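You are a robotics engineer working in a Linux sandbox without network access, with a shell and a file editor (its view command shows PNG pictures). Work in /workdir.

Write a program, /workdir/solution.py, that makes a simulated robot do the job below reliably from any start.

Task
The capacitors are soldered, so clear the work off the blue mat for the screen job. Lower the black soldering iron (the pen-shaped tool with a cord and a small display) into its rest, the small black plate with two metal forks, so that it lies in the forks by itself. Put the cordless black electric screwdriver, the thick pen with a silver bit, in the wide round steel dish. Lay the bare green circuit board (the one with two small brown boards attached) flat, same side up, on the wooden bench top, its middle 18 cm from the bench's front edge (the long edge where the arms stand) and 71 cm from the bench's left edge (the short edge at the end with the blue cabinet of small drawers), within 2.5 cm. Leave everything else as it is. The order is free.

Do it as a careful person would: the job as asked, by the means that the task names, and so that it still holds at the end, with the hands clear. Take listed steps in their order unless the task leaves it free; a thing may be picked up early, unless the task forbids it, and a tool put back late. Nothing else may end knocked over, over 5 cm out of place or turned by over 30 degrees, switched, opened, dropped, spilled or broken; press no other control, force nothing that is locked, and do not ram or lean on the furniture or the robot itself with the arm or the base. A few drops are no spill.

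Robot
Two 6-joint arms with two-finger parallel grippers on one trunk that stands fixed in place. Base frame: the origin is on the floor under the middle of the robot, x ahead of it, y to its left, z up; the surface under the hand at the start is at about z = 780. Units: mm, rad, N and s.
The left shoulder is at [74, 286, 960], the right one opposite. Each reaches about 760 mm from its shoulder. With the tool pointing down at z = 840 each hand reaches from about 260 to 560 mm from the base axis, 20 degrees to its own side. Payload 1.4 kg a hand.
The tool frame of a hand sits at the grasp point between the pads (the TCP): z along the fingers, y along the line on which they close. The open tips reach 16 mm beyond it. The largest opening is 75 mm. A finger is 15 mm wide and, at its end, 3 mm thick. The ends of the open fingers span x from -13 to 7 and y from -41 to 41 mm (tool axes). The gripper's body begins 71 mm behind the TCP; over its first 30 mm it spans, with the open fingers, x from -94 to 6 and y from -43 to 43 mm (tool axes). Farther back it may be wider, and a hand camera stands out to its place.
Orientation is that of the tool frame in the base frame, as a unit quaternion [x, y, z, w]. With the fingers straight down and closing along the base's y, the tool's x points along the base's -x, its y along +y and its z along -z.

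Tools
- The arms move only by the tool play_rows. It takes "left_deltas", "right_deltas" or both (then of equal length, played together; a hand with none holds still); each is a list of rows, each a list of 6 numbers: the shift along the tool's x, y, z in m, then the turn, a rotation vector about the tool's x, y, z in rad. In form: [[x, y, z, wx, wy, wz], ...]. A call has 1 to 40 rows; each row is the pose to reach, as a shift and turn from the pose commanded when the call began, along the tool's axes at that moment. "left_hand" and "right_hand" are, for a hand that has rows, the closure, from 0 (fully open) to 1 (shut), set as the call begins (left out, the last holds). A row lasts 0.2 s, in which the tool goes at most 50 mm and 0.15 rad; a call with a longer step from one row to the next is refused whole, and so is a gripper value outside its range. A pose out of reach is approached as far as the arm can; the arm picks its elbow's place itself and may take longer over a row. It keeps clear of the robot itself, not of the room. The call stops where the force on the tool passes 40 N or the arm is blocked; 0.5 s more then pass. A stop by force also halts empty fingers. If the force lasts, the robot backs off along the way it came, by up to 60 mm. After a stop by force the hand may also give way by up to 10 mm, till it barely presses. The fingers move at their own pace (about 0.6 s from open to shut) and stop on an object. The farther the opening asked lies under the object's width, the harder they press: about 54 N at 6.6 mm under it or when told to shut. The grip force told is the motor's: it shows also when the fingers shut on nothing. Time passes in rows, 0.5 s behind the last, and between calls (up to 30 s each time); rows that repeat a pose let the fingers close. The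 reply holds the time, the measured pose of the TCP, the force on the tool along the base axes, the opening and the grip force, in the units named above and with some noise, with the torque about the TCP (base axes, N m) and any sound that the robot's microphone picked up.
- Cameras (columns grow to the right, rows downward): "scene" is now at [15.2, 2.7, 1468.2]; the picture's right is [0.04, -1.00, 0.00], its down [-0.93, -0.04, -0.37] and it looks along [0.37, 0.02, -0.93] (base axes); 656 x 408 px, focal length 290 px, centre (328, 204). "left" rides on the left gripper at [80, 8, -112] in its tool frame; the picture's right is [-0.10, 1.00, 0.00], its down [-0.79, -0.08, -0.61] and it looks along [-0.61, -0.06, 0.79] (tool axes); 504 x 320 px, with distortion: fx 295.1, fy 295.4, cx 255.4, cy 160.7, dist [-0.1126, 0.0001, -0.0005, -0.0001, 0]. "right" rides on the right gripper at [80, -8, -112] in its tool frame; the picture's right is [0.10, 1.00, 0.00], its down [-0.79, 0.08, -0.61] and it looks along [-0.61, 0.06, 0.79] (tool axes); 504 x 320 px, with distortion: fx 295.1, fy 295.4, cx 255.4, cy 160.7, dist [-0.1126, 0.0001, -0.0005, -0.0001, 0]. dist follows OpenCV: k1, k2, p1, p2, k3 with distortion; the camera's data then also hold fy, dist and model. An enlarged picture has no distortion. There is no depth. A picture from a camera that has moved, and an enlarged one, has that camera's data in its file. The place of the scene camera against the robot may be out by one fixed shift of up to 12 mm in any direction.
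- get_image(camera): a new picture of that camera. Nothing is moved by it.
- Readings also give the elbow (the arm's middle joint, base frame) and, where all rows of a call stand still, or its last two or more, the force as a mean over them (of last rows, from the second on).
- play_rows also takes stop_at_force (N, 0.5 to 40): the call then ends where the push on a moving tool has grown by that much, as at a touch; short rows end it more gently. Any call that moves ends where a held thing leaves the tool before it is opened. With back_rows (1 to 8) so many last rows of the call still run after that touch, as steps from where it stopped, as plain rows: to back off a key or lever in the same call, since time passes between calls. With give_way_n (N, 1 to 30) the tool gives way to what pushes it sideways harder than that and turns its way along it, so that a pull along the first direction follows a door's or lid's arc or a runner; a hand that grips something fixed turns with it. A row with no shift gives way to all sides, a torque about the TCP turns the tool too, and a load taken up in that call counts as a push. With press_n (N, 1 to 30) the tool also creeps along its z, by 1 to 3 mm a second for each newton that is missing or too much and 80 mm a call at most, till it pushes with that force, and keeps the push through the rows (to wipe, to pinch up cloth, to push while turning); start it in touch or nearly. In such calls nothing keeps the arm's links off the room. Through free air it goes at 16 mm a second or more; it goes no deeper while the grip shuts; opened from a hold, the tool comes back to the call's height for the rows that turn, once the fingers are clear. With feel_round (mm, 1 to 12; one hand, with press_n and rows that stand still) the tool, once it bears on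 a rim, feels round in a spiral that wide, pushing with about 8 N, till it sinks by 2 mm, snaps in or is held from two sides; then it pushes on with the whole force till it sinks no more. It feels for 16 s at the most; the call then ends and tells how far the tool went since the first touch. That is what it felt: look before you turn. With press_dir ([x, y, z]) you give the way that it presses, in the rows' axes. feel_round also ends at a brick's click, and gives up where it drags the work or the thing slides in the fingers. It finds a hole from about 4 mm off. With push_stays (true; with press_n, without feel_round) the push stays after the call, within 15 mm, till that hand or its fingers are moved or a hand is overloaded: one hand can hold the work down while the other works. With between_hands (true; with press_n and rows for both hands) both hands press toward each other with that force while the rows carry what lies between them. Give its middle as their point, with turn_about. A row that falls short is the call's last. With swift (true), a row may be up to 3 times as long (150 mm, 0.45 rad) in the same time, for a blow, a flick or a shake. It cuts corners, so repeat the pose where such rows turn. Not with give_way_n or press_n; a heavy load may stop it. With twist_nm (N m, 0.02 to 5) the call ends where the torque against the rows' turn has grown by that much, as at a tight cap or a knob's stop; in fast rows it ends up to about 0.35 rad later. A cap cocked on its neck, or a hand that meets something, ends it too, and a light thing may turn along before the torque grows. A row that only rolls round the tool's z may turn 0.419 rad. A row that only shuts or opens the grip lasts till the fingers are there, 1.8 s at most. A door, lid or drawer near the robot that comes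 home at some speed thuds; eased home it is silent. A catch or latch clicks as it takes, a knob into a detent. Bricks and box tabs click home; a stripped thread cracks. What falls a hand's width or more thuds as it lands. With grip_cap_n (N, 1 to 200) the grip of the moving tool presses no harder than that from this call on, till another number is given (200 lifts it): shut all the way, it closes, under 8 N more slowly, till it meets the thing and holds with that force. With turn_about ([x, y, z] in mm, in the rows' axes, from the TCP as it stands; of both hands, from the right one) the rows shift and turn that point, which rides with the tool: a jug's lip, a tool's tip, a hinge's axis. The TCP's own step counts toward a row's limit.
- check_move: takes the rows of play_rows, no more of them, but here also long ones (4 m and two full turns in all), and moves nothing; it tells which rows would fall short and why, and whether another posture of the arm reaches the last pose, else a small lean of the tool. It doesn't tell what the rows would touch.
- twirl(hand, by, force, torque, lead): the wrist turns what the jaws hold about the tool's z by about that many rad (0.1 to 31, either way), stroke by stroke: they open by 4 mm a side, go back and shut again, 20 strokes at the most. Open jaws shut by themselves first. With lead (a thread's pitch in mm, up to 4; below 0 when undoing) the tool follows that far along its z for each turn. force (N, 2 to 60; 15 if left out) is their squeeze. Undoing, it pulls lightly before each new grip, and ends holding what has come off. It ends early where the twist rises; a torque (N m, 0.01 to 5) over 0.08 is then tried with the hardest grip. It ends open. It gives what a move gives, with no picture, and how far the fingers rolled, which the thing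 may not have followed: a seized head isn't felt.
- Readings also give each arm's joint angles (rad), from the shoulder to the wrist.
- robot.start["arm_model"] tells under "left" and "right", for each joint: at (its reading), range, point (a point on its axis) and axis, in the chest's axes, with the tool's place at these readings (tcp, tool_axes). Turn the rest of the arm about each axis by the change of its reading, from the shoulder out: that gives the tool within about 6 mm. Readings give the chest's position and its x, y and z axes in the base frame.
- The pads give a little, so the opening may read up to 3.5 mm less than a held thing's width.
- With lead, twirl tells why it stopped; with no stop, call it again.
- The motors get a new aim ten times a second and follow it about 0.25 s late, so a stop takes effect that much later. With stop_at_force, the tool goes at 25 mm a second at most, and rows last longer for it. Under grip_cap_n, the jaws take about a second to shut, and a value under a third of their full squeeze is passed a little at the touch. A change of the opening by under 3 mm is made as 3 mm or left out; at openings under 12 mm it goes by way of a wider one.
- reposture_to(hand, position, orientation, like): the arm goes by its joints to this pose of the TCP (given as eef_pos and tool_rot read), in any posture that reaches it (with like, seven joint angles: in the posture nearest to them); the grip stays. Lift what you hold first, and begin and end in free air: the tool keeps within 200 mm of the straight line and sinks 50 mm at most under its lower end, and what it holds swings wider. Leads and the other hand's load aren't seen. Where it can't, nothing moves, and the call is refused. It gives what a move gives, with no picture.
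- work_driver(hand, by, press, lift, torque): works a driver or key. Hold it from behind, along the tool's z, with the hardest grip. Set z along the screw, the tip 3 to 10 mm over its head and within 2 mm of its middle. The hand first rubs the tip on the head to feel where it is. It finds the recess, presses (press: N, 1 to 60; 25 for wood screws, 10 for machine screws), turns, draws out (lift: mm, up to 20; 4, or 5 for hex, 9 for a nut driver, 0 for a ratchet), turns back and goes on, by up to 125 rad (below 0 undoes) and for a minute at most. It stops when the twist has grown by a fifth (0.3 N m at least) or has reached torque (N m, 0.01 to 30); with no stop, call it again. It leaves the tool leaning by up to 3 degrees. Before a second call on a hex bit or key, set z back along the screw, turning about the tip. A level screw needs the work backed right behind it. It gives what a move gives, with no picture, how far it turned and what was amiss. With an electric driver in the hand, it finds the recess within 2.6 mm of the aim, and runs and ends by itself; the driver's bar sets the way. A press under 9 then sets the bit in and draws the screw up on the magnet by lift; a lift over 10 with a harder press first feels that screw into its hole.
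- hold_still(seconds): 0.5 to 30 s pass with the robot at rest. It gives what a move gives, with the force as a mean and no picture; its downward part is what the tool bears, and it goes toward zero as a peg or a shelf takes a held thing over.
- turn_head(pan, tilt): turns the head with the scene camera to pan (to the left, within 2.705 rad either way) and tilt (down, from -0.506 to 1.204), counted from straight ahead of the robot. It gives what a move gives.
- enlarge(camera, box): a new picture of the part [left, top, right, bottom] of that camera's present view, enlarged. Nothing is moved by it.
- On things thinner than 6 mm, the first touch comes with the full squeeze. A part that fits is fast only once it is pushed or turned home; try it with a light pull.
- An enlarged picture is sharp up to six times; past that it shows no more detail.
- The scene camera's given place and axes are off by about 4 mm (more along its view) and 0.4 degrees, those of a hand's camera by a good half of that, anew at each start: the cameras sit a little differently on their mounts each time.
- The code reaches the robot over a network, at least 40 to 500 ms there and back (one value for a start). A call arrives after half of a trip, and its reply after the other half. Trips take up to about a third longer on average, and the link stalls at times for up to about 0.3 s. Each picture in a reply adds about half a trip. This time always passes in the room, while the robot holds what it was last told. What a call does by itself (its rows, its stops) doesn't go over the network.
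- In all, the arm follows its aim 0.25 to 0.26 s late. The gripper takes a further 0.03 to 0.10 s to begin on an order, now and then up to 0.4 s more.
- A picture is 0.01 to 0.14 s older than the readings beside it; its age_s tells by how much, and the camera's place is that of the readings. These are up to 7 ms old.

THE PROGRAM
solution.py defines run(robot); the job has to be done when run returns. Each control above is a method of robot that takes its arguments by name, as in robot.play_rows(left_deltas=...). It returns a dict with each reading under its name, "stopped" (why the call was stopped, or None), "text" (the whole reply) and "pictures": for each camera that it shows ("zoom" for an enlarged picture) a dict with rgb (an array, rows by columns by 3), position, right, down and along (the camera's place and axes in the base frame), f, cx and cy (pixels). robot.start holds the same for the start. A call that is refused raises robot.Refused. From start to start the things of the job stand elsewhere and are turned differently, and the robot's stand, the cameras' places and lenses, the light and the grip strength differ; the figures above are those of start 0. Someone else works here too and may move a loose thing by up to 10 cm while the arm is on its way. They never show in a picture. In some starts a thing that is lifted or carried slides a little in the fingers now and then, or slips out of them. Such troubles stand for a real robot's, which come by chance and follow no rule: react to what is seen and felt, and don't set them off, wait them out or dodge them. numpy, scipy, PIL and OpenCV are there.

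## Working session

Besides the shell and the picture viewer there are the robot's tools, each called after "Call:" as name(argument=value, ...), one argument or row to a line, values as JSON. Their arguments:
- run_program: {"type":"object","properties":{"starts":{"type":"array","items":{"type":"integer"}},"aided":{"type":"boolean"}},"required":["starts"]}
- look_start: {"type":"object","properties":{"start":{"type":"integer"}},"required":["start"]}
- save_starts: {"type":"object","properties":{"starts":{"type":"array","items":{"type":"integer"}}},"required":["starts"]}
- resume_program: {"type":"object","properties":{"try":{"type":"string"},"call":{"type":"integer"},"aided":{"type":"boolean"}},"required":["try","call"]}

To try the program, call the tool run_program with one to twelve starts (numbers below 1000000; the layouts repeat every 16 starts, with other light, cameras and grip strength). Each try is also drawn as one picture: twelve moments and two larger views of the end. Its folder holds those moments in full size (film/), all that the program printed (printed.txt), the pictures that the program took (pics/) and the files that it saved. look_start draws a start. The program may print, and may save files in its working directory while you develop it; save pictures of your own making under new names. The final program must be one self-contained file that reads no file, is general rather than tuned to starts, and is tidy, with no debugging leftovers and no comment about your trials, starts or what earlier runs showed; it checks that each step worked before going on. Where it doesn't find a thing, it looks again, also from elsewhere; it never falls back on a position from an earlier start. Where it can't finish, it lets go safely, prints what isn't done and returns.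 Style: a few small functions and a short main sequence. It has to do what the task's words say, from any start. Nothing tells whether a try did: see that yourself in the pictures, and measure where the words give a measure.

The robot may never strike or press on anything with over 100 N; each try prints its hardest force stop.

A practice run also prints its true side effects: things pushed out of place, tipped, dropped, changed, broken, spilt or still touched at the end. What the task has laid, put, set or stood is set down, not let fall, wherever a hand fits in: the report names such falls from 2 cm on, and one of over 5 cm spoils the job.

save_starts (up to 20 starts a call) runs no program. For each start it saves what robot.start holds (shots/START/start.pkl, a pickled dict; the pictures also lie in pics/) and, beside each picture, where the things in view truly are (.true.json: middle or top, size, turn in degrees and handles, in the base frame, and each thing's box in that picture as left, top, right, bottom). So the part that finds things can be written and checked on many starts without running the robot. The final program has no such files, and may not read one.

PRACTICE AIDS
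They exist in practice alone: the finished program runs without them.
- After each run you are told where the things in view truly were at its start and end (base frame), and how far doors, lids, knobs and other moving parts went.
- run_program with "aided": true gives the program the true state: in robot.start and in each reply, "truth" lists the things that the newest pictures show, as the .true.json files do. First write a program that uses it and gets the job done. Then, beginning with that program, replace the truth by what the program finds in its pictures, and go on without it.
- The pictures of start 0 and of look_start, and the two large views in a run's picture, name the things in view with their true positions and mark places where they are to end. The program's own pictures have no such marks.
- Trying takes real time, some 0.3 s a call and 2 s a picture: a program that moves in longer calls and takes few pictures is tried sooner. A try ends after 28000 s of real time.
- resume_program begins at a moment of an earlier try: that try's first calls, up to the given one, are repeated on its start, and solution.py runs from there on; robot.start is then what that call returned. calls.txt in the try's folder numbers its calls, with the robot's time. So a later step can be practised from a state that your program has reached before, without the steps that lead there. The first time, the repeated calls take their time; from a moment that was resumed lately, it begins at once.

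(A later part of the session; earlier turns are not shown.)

```bash
cd /workdir && cat src/2_plan.py src/3_arm.py
```

```text
# ---------------------------------------------------------------- the plan of the bench

def texture(rgb, seen):
    """The fine pattern of the bare bench and mat, freed of the lighting, and where it shows."""
    def mean(values, width):
        return cv2.GaussianBlur(values * bare, (0, 0), width) / (cv2.GaussianBlur(bare, (0, 0), width) + 1e-3)

    smooth = cv2.GaussianBlur(rgb, (0, 0), 0.7)
    bare = ((is_wood(smooth) | is_mat(smooth)) & seen).astype(np.float32)
    bare = cv2.erode(cv2.morphologyEx(bare, cv2.MORPH_CLOSE, np.ones((3, 3))), np.ones((3, 3)))
    r, g, b = np.moveaxis(rgb, -1, 0)
    layers = []
    for layer, floor in ((np.log(g + b + 20), 0.015), ((b - r) / (b + r + 20), 0.05)):
        detail = mean(layer, 1) - mean(layer, 4)
        layers.append(detail / np.sqrt(mean(detail ** 2, 6) + floor ** 2) * bare)
    return np.dstack(layers), bare


class Plan:
    """The pattern of the bench from above, against which a hand's picture is matched."""

    def __init__(self, views):
        self.levels = {}
        for step in (4, 2, 1):
            points = grid((150, 850), (-480, 520), step, TOP + 1.5)
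            self.levels[step] = (points, *texture(*from_above(views, points, 0.4 * step)))

    def overlay(self, view, step):
        """The points of the plan near the camera, with pattern and mask from the plan and from the view."""
        points, pattern, bare = self.levels[step]
        height = view.camera[2, 3] - TOP
        near = norm(points - view.camera[:3, 3], axis=-1) < 1.6 * height + 130
        window = tuple(slice(index.min(), index.max()) for index in np.nonzero(near))
        rgb, seen = view.colours(view.pixels(points[window]), max(0.3, 0.3 * step * view.focal[0] / (height + 30)))
        return points[window], pattern[window], bare[window], *texture(rgb, seen & near[window])

    def jump(self, view, reach=12):
        """Moves the view's camera to the best match among coarse shifts and turns."""
        start, matches = view.camera, []
        for yaw in (-4, 0, 4):
            view.camera = twisted(start, np.radians([0, 0, 0, 0, 0, yaw]))
            _, pattern, _, shown, _ = self.overlay(view, 4)
            scores = cv2.matchTemplate(cv2.copyMakeBorder(pattern, *[reach] * 4, cv2.BORDER_CONSTANT), shown, cv2.TM_CCORR)
            x, y = 4.0 * (np.array(np.unravel_index(scores.argmax(), scores.shape)) - reach)
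            lean = 0.6 / (start[2, 3] - TOP)
            matches.append((scores.max(), twisted(view.camera, np.array([0.4 * x, 0.4 * y, 0, lean * y, -lean * x, 0]))))
        view.camera = max(matches, key=lambda match: match[0])[1]

    def slide(self, view, step):
        """Moves the view's camera one Gauss-Newton step toward the plan; gives the match from 0 to 1."""
        def mean(values):
            return cv2.GaussianBlur(values.sum(-1) * both, (0, 0), 8)

        points, pattern, bare, shown, shown_bare = self.overlay(view, step)
        both = bare * shown_bare
        match = mean(shown * pattern) / np.sqrt(mean(shown ** 2) * mean(pattern ** 2) + 0.003)
        use = cv2.erode(both, np.ones((3, 3))) > 0
        if use.sum() * step ** 2 < 3000:
            return 0.0
        rays = points[use] - view.camera[:3, 3]
        along_x, along_y = (slope[use] for slope in np.gradient((shown + pattern) / 2, step, axis=(0, 1)))
        slopes = np.stack([along_x, along_y, -(along_x * rays[:, :1] + along_y * rays[:, 1:2]) / rays[:, 2:]], -1)
        effect = np.concatenate([slopes, np.cross(rays[:, None], slopes)], -1).reshape(-1, 6)
        miss = (shown - pattern)[use]
        weighted = effect.T * (np.clip(match[use, None] + 0.2, 0.05, 1) ** 2 / (1 + miss ** 2)).ravel()
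        damping = np.diag([0.05] * 3 + [1e3] * 3)
        view.camera = twisted(view.camera, 1.5 * np.linalg.solve(weighted @ effect + damping, weighted @ miss.ravel()))
        return match[use].mean()

    def locate(self, view):
        """Corrects the pose of the view's camera, if the view matches the plan; tells whether it does."""
        start = view.camera
        for coarse in (False, True):
            if coarse:
                self.jump(view)
            match = [self.slide(view, step) for step in [4] * 7 + [2] * 5 + [1] * 3][-1]
            LOG('   match', match, coarse)
            if match > 0.35 and norm(view.camera[:3, 3] - start[:3, 3]) < 45:
                return True
            view.camera = start
        return False


def wood_edge(views, frame, length, reach):
    """The line, as two points, at which the wood ends along the frame's y axis."""
    plan, known = from_above(views, place(frame, grid((0, length), (0, reach), 2.0, 0.0)), 0.8)
    wood = cv2.morphologyEx((is_wood(plan) & known).astype(np.uint8), cv2.MORPH_OPEN, np.ones((3, 3)))
    xs, ys = np.arange(0, length, 2.0), reach - 1 - 2.0 * wood[:, ::-1].argmax(1)
    inside = wood.any(1) & known[np.arange(len(xs)), (ys // 2 + 3).astype(int).clip(0, known.shape[1] - 1)] & (ys < reach - 8)
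    xs, ys = xs[inside], ys[inside]
    on_line = max((np.abs(ys - y - slope * (xs - x)) < 3 for x, y in zip(xs, ys) for slope in np.arange(-0.2, 0.2, 0.01)),
                  key=np.sum, default=np.zeros(0))
    LOG('   edge', on_line.sum(), len(xs))
    if on_line.sum() < 50:
        raise Trouble("an edge of the bench is not in view")
    line = np.polyfit(xs[on_line], ys[on_line], 1)
    return place(frame, [(x, np.polyval(line, x), 0) for x in xs[on_line][[0, -1]]])[:, :2]


class Bench:
    """What the scene camera has seen: its views, the plan, the dish, the rest and the board's place."""

    def __init__(self, robot):
        self.robot, self.gains = robot, white_balance(robot.start["pictures"]["scene"])
        self.mount = np.eye(4)
        self.views = self.plan = self.dish = self.rest = self.spot = None

    def zoom(self, pan, *targets):
        """Turns the head and gives an enlarged view round each target."""
        self.robot.turn_head(pan=pan, tilt=1.0)
        whole = self.robot.get_image(camera="scene")["pictures"]["scene"]
        size = np.array(whole["rgb"].shape[1::-1])
        corners = np.clip(View(whole, 1, camera_pose(whole)).pixels(targets) - size / 6, 0, size * 2 / 3)
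        pictures = [self.robot.enlarge(camera="scene", box=[int(v) for v in (*corner, *(corner + size / 3))])["pictures"]["zoom"]
                    for corner in corners]
        return [View(picture, self.gains, camera_pose(picture) @ self.mount) for picture in pictures]

    def level(self):
        """Corrects the camera's height and tilt by the mat, which lies flat and is of known size."""
        mat, share = search(MAT, self.views, np.array([20, 20, 20, 2, 2, 5]), count=1)
        LOG('mat', mat[:3, 3], np.degrees(mat[2, :2]), share)
        if share > 0.6:
            given = self.views[0].camera
            true = pose((0, 0, MAT.height), yaw_of(mat)) @ inverse(mat) @ given
            true[:2, 3] = given[:2, 3]
            self.mount = inverse(given) @ true
            for view in self.views:
                view.camera = view.camera @ self.mount

    def survey(self):
        first = self.views is None
        self.views = self.zoom(0.0, *[(x, y, TOP) for x in (280, 600) for y in (210, -210)])
        if first:
            self.level()
        self.plan = Plan(self.views)
        self.dish, self.rest = self.find(DISH), self.find(REST)

    def find(self, shape):
        frame, share = search(shape, self.views)
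        LOG('find', shape.name, frame[:3, 3], yaw_of(frame), share)
        return frame if share > 0.6 else None

    def measure_spot(self):
        """Finds the board's place from the front and left edges; from here the front edge ends at its foot."""
        front = wood_edge(self.views, pose((450, -400, TOP - BENCH_THICKNESS), 90), 800, 400)
        left = wood_edge(self.zoom(0.95, (480, 900, TOP)), pose((200, 650, TOP)), 560, 450)
        leftward = unit(front[1] - front[0])
        axes = np.array([leftward[::-1] * [1, -1], leftward])
        self.spot = np.array([axes[0] @ front[0] + FROM_FRONT, axes[1] @ left.mean(0) - FROM_LEFT]) @ axes
        LOG('spot', self.spot, front.ravel(), left.ravel())


# ---------------------------------------------------------------- arms

JOINTS = [0, 1, 3, 4, 5, 6]
FRICTION = np.array([0.003, 0.005, 0.005, 0.003, 0.003, 0.003])    # rad by which each joint trails its aim
STRAIGHTEST_ELBOW = 0.53
FULL_OPENING = 75.0
GRIP_FORCE = 35.0
FINGERTIP = (6, 0, 16)             # the lowest corner of the fingers, in the tool frame


def pointing(yaw=0.0, pitch=0.0, roll=0.0):
    """A hand that points down, leans by pitch toward the direction yaw and by roll to the side of it."""
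    return pose(yaw=yaw) @ pose(roll=roll) @ pose(pitch=180 - pitch)


class Arm:
    """An arm that learns from its camera by how much its joint readings are off."""

    def __init__(self, robot, side):
        self.robot, self.side, self.sign = robot, side, 1 if side == "left" else -1
        start, model = robot.start, robot.start["arm_model"][side]
        self.chest = rigid(np.array(start["chest axes"]).T, start["chest position"])
        self.at, self.range, self.pivots, self.axes = (np.array(model[key])[JOINTS] for key in ("at", "range", "point", "axis"))
        self.range[2, 0] = STRAIGHTEST_ELBOW
        self.tool = rigid(np.array(model["tool_axes"]).T, model["tcp"])
        self.offsets = np.zeros(9)                       # of the six joints, then of the plan against the base
        self.doubt = np.diag([0.035] * 6 + [10] * 3) ** 2
        self.lead = np.zeros(6)                          # how far each joint's aim is ahead of it
        self.note(start)
        picture = start["pictures"][side]
        self.gains = white_balance(picture)
        self.mount = self.given_mount = inverse(self.pose) @ camera_pose(picture)
        self.home = pose((150, 500 * self.sign, 1000)) @ pointing()

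    def forward(self, joints):
        """The tool's pose at these joint angles, and its twist per radian of each joint."""
        frame, axes, pivots = self.chest, [], []
        turns = Rotation.from_rotvec(self.axes * (joints - self.at)[:, None]).as_matrix()
        for axis, pivot, turn in zip(self.axes, self.pivots, turns):
            axes.append(frame[:3, :3] @ axis)
            pivots.append(place(frame, pivot))
            frame = frame @ rigid(turn, pivot - turn @ pivot)
        frame = frame @ self.tool
        return frame, np.c_[np.cross(axes, frame[:3, 3] - pivots), axes].T

    def backward(self, goal, joints):
        """The joint angles near the given ones that bring the tool to the goal, or None."""
        scale = np.array([1, 1, 1, 300, 300, 300])
        for _ in range(25):
            frame, effect = self.forward(joints)
            miss, effect = twist_to(frame, goal) * scale, effect * scale[:, None]
            if np.abs(miss).max() < 0.05:
                return joints
            change = np.linalg.solve(effect.T @ effect + 10 * np.eye(6), effect.T @ miss)
            joints = joints + change * min(1, 0.5 / np.abs(change).max())
        return None

    def joints_for(self, goal):
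        """The joint readings at which the hand truly is at the goal, or None."""
        joints = self.backward(shifted(goal, -self.offsets[6:]), np.array([0, 0.6, 1.2, 1.2, 1.57, 0]))
        return None if joints is None else joints - self.offsets[:6]

    def reaches(self, goal, margin=0.0):
        joints = self.joints_for(goal)
        spare = margin * np.array([1, 1, 2, 1, 1, 1])
        return joints is not None and (joints > self.range[:, 0] + spare).all() and (joints < self.range[:, 1] - spare).all()

    @property
    def pose(self):
        return shifted(self.forward(self.joints + self.offsets[:6])[0], self.offsets[6:])

    def note(self, reply):
        """Takes over the readings of a reply."""
        read = rigid(Rotation.from_quat(reply[f"{self.side}_tool_rot"]).as_matrix(), reply[f"{self.side}_eef_pos"])
        self.settle(read, np.array(reply[f"{self.side}_joint angles"])[JOINTS])
        self.gap = reply[f"{self.side}_finger_gap"]

    def settle(self, read, joints):
        exact = self.backward(read, joints)
        self.joints = joints if exact is None else exact

    def play(self, rows, **options):
        reply = self.robot.play_rows(**{f"{self.side}_deltas": np.array(rows, float).tolist()}, **options)
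        self.note(reply)
        return reply["stopped"]

    def step(self, goal):
        """One straight move, with each joint's aim set past the goal by its friction."""
        target = self.joints_for(goal)
        if target is None:
            raise Trouble("it is out of reach")
        way, before = target - self.joints, self.joints
        moving = np.abs(way) > 0.0012
        ahead = np.sign(way) * np.maximum(FRICTION, np.sign(way) * self.lead)
        aim = target + np.where(moving, ahead, self.lead.clip(-FRICTION, FRICTION))
        now = self.forward(before + self.lead)[0]
        shift, turn = twist_to(now, self.forward(aim)[0]).reshape(2, 3) @ now[:3, :3]
        count = int(max(norm(shift) / 30, norm(turn) / 0.1)) + 1
        stopped = self.play(np.outer(np.minimum(np.arange(1, count + 2) / count, 1), np.r_[shift / 1000, turn]))
        lead = aim - self.joints
        follows = moving & (np.abs(self.joints - before) > 0.5 * np.abs(way))
        self.lead = np.where(follows, lead.clip(-FRICTION, FRICTION), lead)
        LOG('    step', goal[:3, 3], 'miss', twist_to(goal, self.pose) * [1, 1, 1, 57, 57, 57], 'gap', self.gap, stopped or '')
        if stopped:
            self.lead = np.zeros(6)
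            raise Trouble(f"the move was stopped ({stopped})")

    def move(self, goal, within=np.inf):
        """Goes to the goal, and corrects till it is within so many mm of it."""
        for _ in range(5):
            self.step(goal)
            if norm(twist_to(self.pose, goal) * [1, 1, 1, 100, 100, 100]) < within:
                break

    def creep(self, goal):
        """Goes to the goal in short steps, till it is there or touches something; gives the way left."""
        direction = unit(goal[:3, 3] - self.pose[:3, 3])
        left, pressed = norm(goal[:3, 3] - self.pose[:3, 3]), 0.0
        for _ in range(25):
            stride = min(left, 5.0)
            self.step(shifted(goal, (stride - left) * direction))
            gained = left - (goal[:3, 3] - self.pose[:3, 3]) @ direction
            left, pressed = left - gained, pressed + max(stride - gained, 2) if gained < 0.4 * stride else 0.0
            if left < 0.8 or pressed > 9:
                break
        return left

    def grip(self, gap):
        """Opens the fingers to the gap; at 0 they hold what is between them."""
        closure = float(np.clip(1 - gap / FULL_OPENING, 0, 1))
        self.play(np.zeros((8 if gap == 0 else 3, 6)), grip_cap_n=GRIP_FORCE, **{f"{self.side}_hand": closure})
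        LOG('  grip', gap, '->', self.gap)

    def park(self):
        if norm(self.pose[:3, 3] - self.home[:3, 3]) > 40:
            self.move(self.home)

    def look(self):
        """A new view from the hand's camera."""
        picture = self.robot.get_image(camera=self.side)["pictures"][self.side]
        self.settle(camera_pose(picture) @ inverse(self.given_mount), self.joints)
        return self.view(picture)

    def view(self, picture):
        """The picture as a view from where the hand is, with the gripper marked as hidden."""
        view = View(picture, self.gains, self.pose @ self.mount)
        tip = [(7.5, -1, 17.5), (7.5, 5.5, 17), (7.5, 10, -13), (-5, -1, 17), (-15, -1, 7), (-40, -1, -28), (-40, -1, -70)]
        base = [(7.5, 10, -13), (7.5, 29, -55), (7.5, 29, -75), (-40, -1, -70), (-40, -1, -28)]
        for side, piece in itertools.product((1, -1), (tip, base)):
            corners = view.pixels(place(self.pose, (np.array(piece) + [0, self.gap / 2, 0]) * [1, side, 1]))
            cv2.fillConvexPoly(view.hidden, cv2.convexHull(corners.round().astype(np.int32)), 1)
        view.hidden[int(view.pixels(place(self.pose, (7, 0, -57)))[1]):] = 1
        return view

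    def find_fingers(self):
        """Corrects the camera's place on the hand by where it sees the open fingers."""
        view = self.look()
        view.hidden[:], view.camera = 0, self.mount
        fingers, share = fit(FINGERS, FINGERS_IN_TOOL, [view], np.array([4, 4, 4, 0.01, 0.01, 0.01]), 6)
        LOG('fingers', self.side, fingers[:3, 3], share)
        if share > 0.7:
            self.mount = shifted(self.mount, -fingers[:3, 3])

    def locate(self, plan, view, joints):
        """Corrects the offsets by a view that was taken at these joint readings, if it matches the plan."""
        frame, effect = self.forward(joints + self.offsets[:6])
        frame, effect = shifted(frame, self.offsets[6:]), np.c_[effect, np.eye(6, 3)]
        view.camera = frame @ self.mount
        if plan.locate(view):
            miss = twist_to(frame, view.camera @ inverse(self.mount))
            LOG('  locate', self.side, miss * [1, 1, 1, 57, 57, 57])
            self.doubt += np.diag([0.004] * 6 + [1] * 3) ** 2
            gain = self.doubt @ effect.T @ inverse(effect @ self.doubt @ effect.T + np.diag([0.5] * 3 + [0.003] * 3) ** 2)
            self.offsets += gain @ miss
            self.doubt -= gain @ effect @ self.doubt
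            view.camera = shifted(self.forward(joints + self.offsets[:6])[0], self.offsets[6:]) @ self.mount
        return view

    def look_at(self, plan):
        """A new view from the hand's camera, with the hand's pose corrected by it."""
        view = self.look()
        return self.locate(plan, view, self.joints)
```

```bash
cd /workdir && cat src/4_job.py dev/hook.py dev/build.sh dev/off.py
```

```text
# ---------------------------------------------------------------- where the things go

FORK_FLOOR, FORK_TOP = TOP + 26, TOP + 44
DISH_RADIUS, DISH_RIM = 75.0, TOP + 42
BOARD_CORNERS = [(-34, -42), (47, -42), (47, 44), (-34, 44), (-104, -48), (-80, 8)]


def known(thing, name):
    if thing is None:
        raise Trouble(f"the {name} was not found")
    return thing


def from_dish(bench, points):
    """How far outside the dish's rim the nearest of the points lies, seen from above."""
    if bench.dish is None:
        return np.inf
    return norm(np.atleast_2d(points)[:, :2] - bench.dish[:2, 3], axis=1).min() - DISH_RADIUS


def board_rim(frame):
    hull = cv2.convexHull(np.float32(BOARD_CORNERS))[:, 0]
    return place(frame, np.array(edge(0, *np.c_[[*hull, hull[0]], np.zeros(len(hull) + 1)], spacing=8))[:, :3])


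def board_goals(bench, frame):
    """Poses at the board's place that keep it off other things, the least turned first."""
    if bench.spot is None:
        bench.measure_spot()
    plan, _ = from_above(bench.views, place(pose((*bench.spot, TOP)), grid((-150, 150), (-150, 150), 1.0, 0.0)), 1.0)
    wood = cv2.morphologyEx(is_wood(plan).astype(np.uint8), cv2.MORPH_CLOSE, np.ones((7, 7)))
    room = cv2.distanceTransform(wood, cv2.DIST_L2, 3)
    goals = []
    for turn, shift in itertools.product(range(-180, 180, 15), [(0, 0), (8, 0), (-8, 0), (0, 8), (0, -8)]):
        goal = pose((*(bench.spot + shift), TOP + 5), yaw_of(frame) + turn)
        cells = (board_rim(goal)[:, :2] - bench.spot + 150).astype(int)
        clearance = min(room[cells[:, 0], cells[:, 1]].min(), from_dish(bench, board_rim(goal)), 15)
        if clearance > 2:
            goals.append((abs(turn) / 30 + norm(shift) / 2 - clearance, goal))
    return [goal for _, goal in sorted(goals, key=lambda entry: entry[0])]


def iron_goals(bench, frame):
    """Poses with the handle on both forks, the cord staying on its side and the tip clear of the dish."""
    rest = max((known(bench.rest, REST.name) @ pose(yaw=turn) for turn in (0, 180)), key=lambda turned: turned[:3, 0] @ frame[:3, 0])
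    goals = []
    for back, aside in itertools.product((0, 3, 6, 9), (0, 1.5, -1.5)):
        goal = rest @ pose((back - 26, aside, FORK_FLOOR + 6 - TOP))
        goals.append((0.3 * back + 0.3 * abs(aside) - min(from_dish(bench, place(goal, (-107, 0, 0))), 10), goal))
    return [goal for _, goal in sorted(goals, key=lambda entry: entry[0])][:1]


def leaning_in(dish, yaw):
    """The screwdriver, which is longer than the dish is wide, with its bit at the bottom and its body on the rim."""
    return pose(dish[:3, 3], yaw) @ pose((-56, 0, 3.5), pitch=-19.7) @ pose((109, 0, 0))


def screwdriver_goals(bench, frame):
    """Poses in the dish whose overhanging end is clear of the rest and the iron, the least turned first."""
    goals = [leaning_in(known(bench.dish, DISH.name), yaw_of(frame) + turn) for turn in sorted(range(-180, 180, 15), key=abs)]
    return [goal for goal in goals if bench.rest is None or norm(place(goal, (90, 0, 0))[:2] - bench.rest[:2, 3]) > 70]


# ---------------------------------------------------------------- whether they are there

def board_is_placed(bench):
    frame = bench.find(BOARD)
    return frame is not None and bench.spot is not None and norm(frame[:2, 3] - bench.spot) < 14


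def iron_is_placed(bench):
    if bench.rest is None:
        return False
    guesses = [bench.rest @ pose(yaw=turn) @ pose((x, 0, FORK_FLOOR + 6 - TOP)) for turn in (0, 180) for x in (-38, -26, -14)]
    frame, share = best_fit(IRON, guesses, bench.views, LEVEL)
    forks = place(inverse(frame) @ bench.rest, [(-36, 0, 0), (36, 0, 0)])
    LOG('iron placed?', forks.ravel(), share)
    return share > 0.6 and np.abs(forks[:, 1]).max() < 7 and -35 < forks[:, 0].min() < 12


def screwdriver_is_placed(bench):
    if bench.dish is None:
        return False
    guesses = [leaning_in(bench.dish, yaw) for yaw in range(0, 360, 10)]
    frame, share = best_fit(SCREWDRIVER, guesses, bench.views, RAISED / 3, 10)
    LOG('screwdriver placed?', frame[:3, 3], yaw_of(frame), np.degrees(np.arcsin(frame[2, 0])), share)
    return share > 0.5 and from_dish(bench, frame[:3, 3]) < -10


# ---------------------------------------------------------------- picking and placing

class Job:
    """One thing to move.  The fingertips go to `spot` in its frame, close across `width` and open to `opening`."""

    def __init__(self, shape, spot, width, opening, goals, is_placed):
        self.shape, self.spot, self.width, self.opening = shape, spot, width, opening
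        self.goals, self.is_placed = goals, is_placed
        self.round = shape is not BOARD

    def hold(self, turn, pitch, roll):
        """The hand's pose in the thing's frame."""
        fingertip = pose(self.spot, turn + (0 if self.round else 90)) @ pose((-5, 0, 0))
        return fingertip @ pointing(0, pitch, roll) @ inverse(pose(FINGERTIP))


JOBS = [Job(BOARD, (-17.4, 3, 1), 22, 37, board_goals, board_is_placed),
        Job(IRON, (14, 0, -8.5), 15, 28, iron_goals, iron_is_placed),
        Job(SCREWDRIVER, (18, 0, -6.5), 16, 32, screwdriver_goals, screwdriver_is_placed)]


def backed(hand, by):
    """The hand drawn back so that its camera has in view what the fingers would grip."""
    return hand @ pose((0.25 * max(by - 25, 0), 0, -by))


def can_work(arm, bench, hand):
    """Whether the arm reaches the pose and the air above it, with its camera clear of the things on the bench."""
    camera = (hand @ arm.mount)[:3, 3]
    beside = min(from_dish(bench, camera), np.inf if bench.rest is None else norm(camera[:2] - bench.rest[:2, 3]) - 60)
    if camera[2] < TOP + 52 or np.hypot(max(beside, 0), max(camera[2] - FORK_TOP, 0)) < 30:
        return False
    return arm.reaches(hand, 0.08) and arm.reaches(shifted(hand, (0, 0, 55)), 0.02) and arm.reaches(backed(hand, 70), 0.02)


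def choose_grip(arms, bench, job, frame):
    """The arm and the most upright grip with which the thing can be both taken and put down."""
    goals = job.goals(bench, frame)
    if not goals:
        raise Trouble("its place is not free")
    rolls = (0, 8, -8, 16, -16, 24, -24) if job.round else (0,)
    grips = sorted(itertools.product((0, 180), range(4, 46, 3), rolls), key=lambda grip: abs(grip[1] - 10) + 1.5 * abs(grip[2]) + 30 * (job.round and not grip[0]))
    for (turn, pitch, roll), arm in itertools.product(grips, arms):
        if can_work(arm, bench, frame @ job.hold(turn, pitch, roll)):
            for goal in goals:
                if can_work(arm, bench, goal @ job.hold(turn, pitch, 0)):
                    LOG('choose', arm.side, turn, pitch, roll, goal[:3, 3], yaw_of(goal))
                    return arm, (turn, pitch, roll), goal
    raise Trouble("no hand reaches it")


def raised_guesses(frame, camera):
    """Poses that look like the given one from the camera, with either end lifted."""
    ends = place(frame, [(-80, 0, 0), (80, 0, 0)])
    rays = (camera[:3, 3] - ends) / (camera[2, 3] - ends[:, 2:])
    for lifts in itertools.product((0, 18, 36), repeat=2):
        front, rear = ends + rays * np.array(lifts)[:, None]
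        x, y, z = unit(rear - front)
        yield pose((front + rear) / 2, np.degrees(np.arctan2(y, x)), -np.degrees(np.arcsin(z)))


def sight(arm, bench, job, frame, grip):
    """Brings the hand over the thing and gives its pose as both cameras see it."""
    arm.move(backed(frame @ job.hold(*grip), 85))
    arm.grip(job.opening)
    view = arm.look_at(bench.plan)
    guesses = raised_guesses(frame, bench.views[0].camera) if job.round else [frame]
    frame, share = best_fit(job.shape, guesses, [view], RAISED if job.round else LEVEL, helpers=bench.views)
    LOG('sight', frame[:3, 3], yaw_of(frame), np.degrees(np.arcsin(frame[2, 0])), share); SHOW(view, job.shape, frame)
    if share < 0.55:
        raise Trouble("it is not where it was seen")
    return frame


def take(arm, bench, job, frame, grip):
    """Closes the fingers on the thing, after a last look from just above it; gives the thing's pose."""
    arm.move(backed(frame @ job.hold(*grip), 45))
    arm.move(backed(frame @ job.hold(*grip), 25), within=3)
    view = arm.look_at(bench.plan)
    frame, share = fit(job.shape, frame, [view], LEVEL, 6)
    LOG('near', frame[:3, 3], yaw_of(frame), share); SHOW(view, job.shape, frame)
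    if share < 0.5:
        raise Trouble("it is not where it was seen")
    arm.move(backed(frame @ job.hold(*grip), 20), within=1.5)
    if arm.creep(frame @ job.hold(*grip)) > 4:
        raise Trouble("the fingers met something on their way down")
    SHOW(arm.look(), job.shape, frame)
    arm.step(arm.pose)
    arm.grip(0)
    check_hold(arm, job)
    return frame


def check_hold(arm, job):
    if not job.width - 5 < arm.gap < job.width + 4:
        raise Trouble("it is not between the fingers")


def in_hand(arm, job, view, held):
    """The thing's pose in the tool frame, as the view shows it."""
    check_hold(arm, job)
    frame, share = fit(job.shape, arm.pose @ held, [view], np.array([1, 1, 1, 0.01 if job.round else 1, 1, 1]), 8)
    LOG('in hand', twist_to(np.eye(4), inverse(arm.pose @ held) @ frame) * [1, 1, 1, 57, 57, 57], share); SHOW(view, job.shape, frame)
    return inverse(arm.pose) @ frame if share > 0.5 else held


def carry(arm, bench, job, frame, held, goal):
    """Lifts the thing, brings it level over its goal and gives its pose in the tool frame there."""
    arm.move(shifted(arm.pose, (0, 0, 22)))
    held = in_hand(arm, job, arm.look(), held)
    height = FORK_TOP + 20
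    for stop in (frame, goal):
        arm.move(pose((*stop[:2, 3], height), yaw_of(stop)) @ inverse(held), within=6)
        check_hold(arm, job)
    return in_hand(arm, job, arm.look_at(bench.plan), held)


def put_down(arm, job, held, goal):
    """Lowers the thing till it rests, lets go and draws the hand back."""
    hand = goal @ inverse(held)
    arm.move(shifted(hand, (0, 0, 22)), within=2)
    left = arm.creep(shifted(hand, (0, 0, -8)))
    LOG('put down: left', left)
    SHOW(arm.look(), job.shape, arm.pose @ held)
    arm.step(arm.pose)
    arm.grip(job.opening)
    arm.move(backed(arm.pose, 25))
    arm.move(shifted(arm.pose, (0, 0, 50)))
    SHOW(arm.look(), job.shape, goal)


def transfer(arms, bench, job):
    frame = known(bench.find(job.shape), job.shape.name)
    arm, grip, goal = choose_grip(arms, bench, job, frame)
    frame = sight(arm, bench, job, frame, grip)
    frame = take(arm, bench, job, frame, grip)
    held = carry(arm, bench, job, frame, inverse(job.hold(*grip[:2], 0)), goal)
    put_down(arm, job, held, goal)


def prepare(robot):
    """Moves the arms out of the scene camera's view, surveys the bench and calibrates both hands."""
    arms, bench = [Arm(robot, "right"), Arm(robot, "left")], Bench(robot)
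    first = [(arm.view(robot.start["pictures"][arm.side]), arm.joints) for arm in arms]
    for arm in arms:
        arm.park()
        arm.find_fingers()
    bench.survey()
    for arm, (view, joints) in zip(arms, first):
        arm.locate(bench.plan, view, joints)
    return arms, bench


def run(robot):
    arms, bench = prepare(robot)
    for job in JOBS:
        try:
            transfer(arms, bench, job)
        except Trouble as why:
            LOG('TROUBLE', why)
            for arm in arms:
                arm.grip(job.opening)
                arm.move(backed(arm.pose, 50))
        for arm in arms:
            arm.park()
        bench.survey()
        LOG('PLACED', job.shape.name, job.is_placed(bench))


# ======== dev hooks
import time as _time, traceback as _tb
np.set_printoptions(precision=1, suppress=True, linewidth=220)
_log = None
_shown = [0]
_calls = [0]


def LOG(*a):
    if _log is None:
        return
    _log.write('%3d ' % _calls[0] + ' '.join('%.2f' % x if isinstance(x, (float, np.floating)) else str(x) for x in a) + '\n')
    _log.flush()


def SHOW(view, *items):
    if _log is None:
        return
    k = 1.5
    im = cv2.resize(view.rgb.clip(0, 255).astype(np.uint8)[:, :, ::-1], None, fx=k, fy=k, interpolation=cv2.INTER_CUBIC)
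    hid = cv2.resize(view.hidden, None, fx=k, fy=k, interpolation=cv2.INTER_NEAREST)
    cv2.drawContours(im, cv2.findContours(hid, cv2.RETR_LIST, cv2.CHAIN_APPROX_SIMPLE)[0], -1, (255, 0, 255), 1)
    for shape, frame in zip(items[::2], items[1::2]):
        for p in (view.pixels(shape.outline(frame, view)) + 0.5) * k - 0.5:
            if abs(p).max() < 1e4:
                cv2.circle(im, (int(round(p[0])), int(round(p[1]))), 1, (0, 0, 255), -1)
    cv2.imwrite('show_%02d_c%03d.jpg' % (_shown[0], _calls[0]), im)
    np.savez('view_%02d_c%03d.npz' % (_shown[0], _calls[0]), rgb=view.rgb.clip(0, 255).astype(np.uint8), hidden=np.packbits(view.hidden), camera=view.camera, focal=view.focal,
             centre=view.centre, bend=view.bend, frames=np.array(items[1::2]), names=np.array([s.name for s in items[::2]]))
    _shown[0] += 1


class _Spy:
    def __init__(s, robot):
        s._r, s.start, s.Refused = robot, robot.start, robot.Refused
        s._raw = open('raw.txt', 'w')
        s._seen = {}

    def __getattr__(s, name):
        def call(**kw):
            r = getattr(s._r, name)(**kw)
            _calls[0] += 1
            if name in ('get_image', 'enlarge') and r.get('truth'):
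                t = r['truth']
                t = t['things'] if isinstance(t, dict) else t
                now = {x['name']: (x.get('centre'), x.get('yaw'), x.get('tilt')) for x in t if x['name'] in ('soldering iron', 'electric screwdriver', 'green circuit board', 'steel parts dish', 'soldering iron rest', 'wire nippers')}
                new = {k: v for k, v in now.items() if s._seen.get(k) != v}
                s._seen.update(new)
                if new:
                    LOG('  TRUTH', new)
            if name == 'play_rows':
                side = 'left' if 'left_deltas' in kw else 'right'
                s._raw.write(repr((_calls[0], side, kw[side + '_deltas'][-1], r[side + '_eef_pos'], r[side + '_tool_rot'], r[side + '_joint angles'],
                                   r[side + '_wrist_force'], r[side + '_finger_gap'], r[side + '_grip_force'], r['stopped'], r['time_s'])) + '\n')
                s._raw.flush()
                if r['stopped'] or 'sound' in r['text'] or 'short' in r['text']:
                    LOG('!! TEXT', ' | '.join(l for l in r['text'].split('\n') if not l.startswith(('left_', 'right_', 'chest', 'head', 'time'))))
            return r
        return call


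_run = run


def run(robot):
    global _log
    _log = open('log.txt', 'w')
    t = _time.time()
    try:
        _run(_Spy(robot))
    except Exception:
        LOG(_tb.format_exc())
        raise
    LOG('real time', _time.time() - t, 'cpu', _time.process_time())
#!/bin/bash
# dev build: sources + hooks -> solution.py
cd /workdir && cat src/*.py dev/hook.py > solution.py && python3 -c "import solution" && rm -rf __pycache__
import sys,json,glob,time,pickle; sys.path.insert(0,'/workdir/dev')
from util import load
LOG=SHOW=lambda *a:None
for f in sorted(glob.glob('/workdir/src/*.py')): exec(open(f).read())
np.set_printoptions(precision=2,suppress=True,linewidth=200)
STARTS=[0,1,2,3,4,5,6,7,8,9,13,15]
def truth(i): return {t['name']:t for t in json.load(open(f'/workdir/runs/005_start{i}/truth.json'))}
def draw(view,items,k=2,crop=None):
    im=cv2.resize(view.rgb.clip(0,255).astype(np.uint8)[:,:,::-1],None,fx=k,fy=k,interpolation=cv2.INTER_CUBIC)
    hid=cv2.resize(view.hidden,None,fx=k,fy=k,interpolation=cv2.INTER_NEAREST)
    cv2.drawContours(im,cv2.findContours(hid,cv2.RETR_LIST,cv2.CHAIN_APPROX_SIMPLE)[0],-1,(255,0,255),1)
    for shape,frame in items:
        for p in (view.pixels(shape.outline(frame,view))+0.5)*k-0.5:
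            if abs(p).max()<1e4: cv2.circle(im,(int(round(p[0])),int(round(p[1]))),1,(0,0,255),-1)
    return im
def tiles(i,sl=slice(0,4)):
    g=white_balance(load(f'/workdir/runs/005_start{i}/pics/000_scene'))
    return [View(p,g,camera_pose(p)) for p in map(load,sorted(glob.glob(f'/workdir/runs/005_start{i}/pics/*zoom.png'))[sl])]
def calibrated(i):
    "scene views (4 tiles + 3 zooms) shifted into the true frame by the mat"
    import os
    V=tiles(i,slice(0,7)); T=truth(i); o=np.array(T['green circuit board']['centre'])-[560,37,789]
    fn=f'/workdir/v/cam{i}.npy'
    if not os.path.exists(fn):
        m,s=search(MAT,V[:4],np.array([20,20,20,.01,.01,5]),count=1)
        y=(yaw_of(m)+90)%180-90
        np.save(fn,pose([622+o[0],4+o[1],MAT.height])@inverse(pose(m[:3,3],y))@V[0].camera)
    for v in V: v.camera=np.load(fn)@inverse(tiles0[i])@v.camera
    return V,T,o
class _T0(dict):
    def __missing__(s,i):
        s[i]=tiles(i,slice(0,1))[0].camera; return s[i]
tiles0=_T0()
def hands(i,side):
    fs=sorted(glob.glob(f'/workdir/runs/005_start{i}/pics/*_{side}.png')); g=white_balance(load(fs[1]))
    return [View(p,g,camera_pose(p)) for p in map(load,fs)]
```

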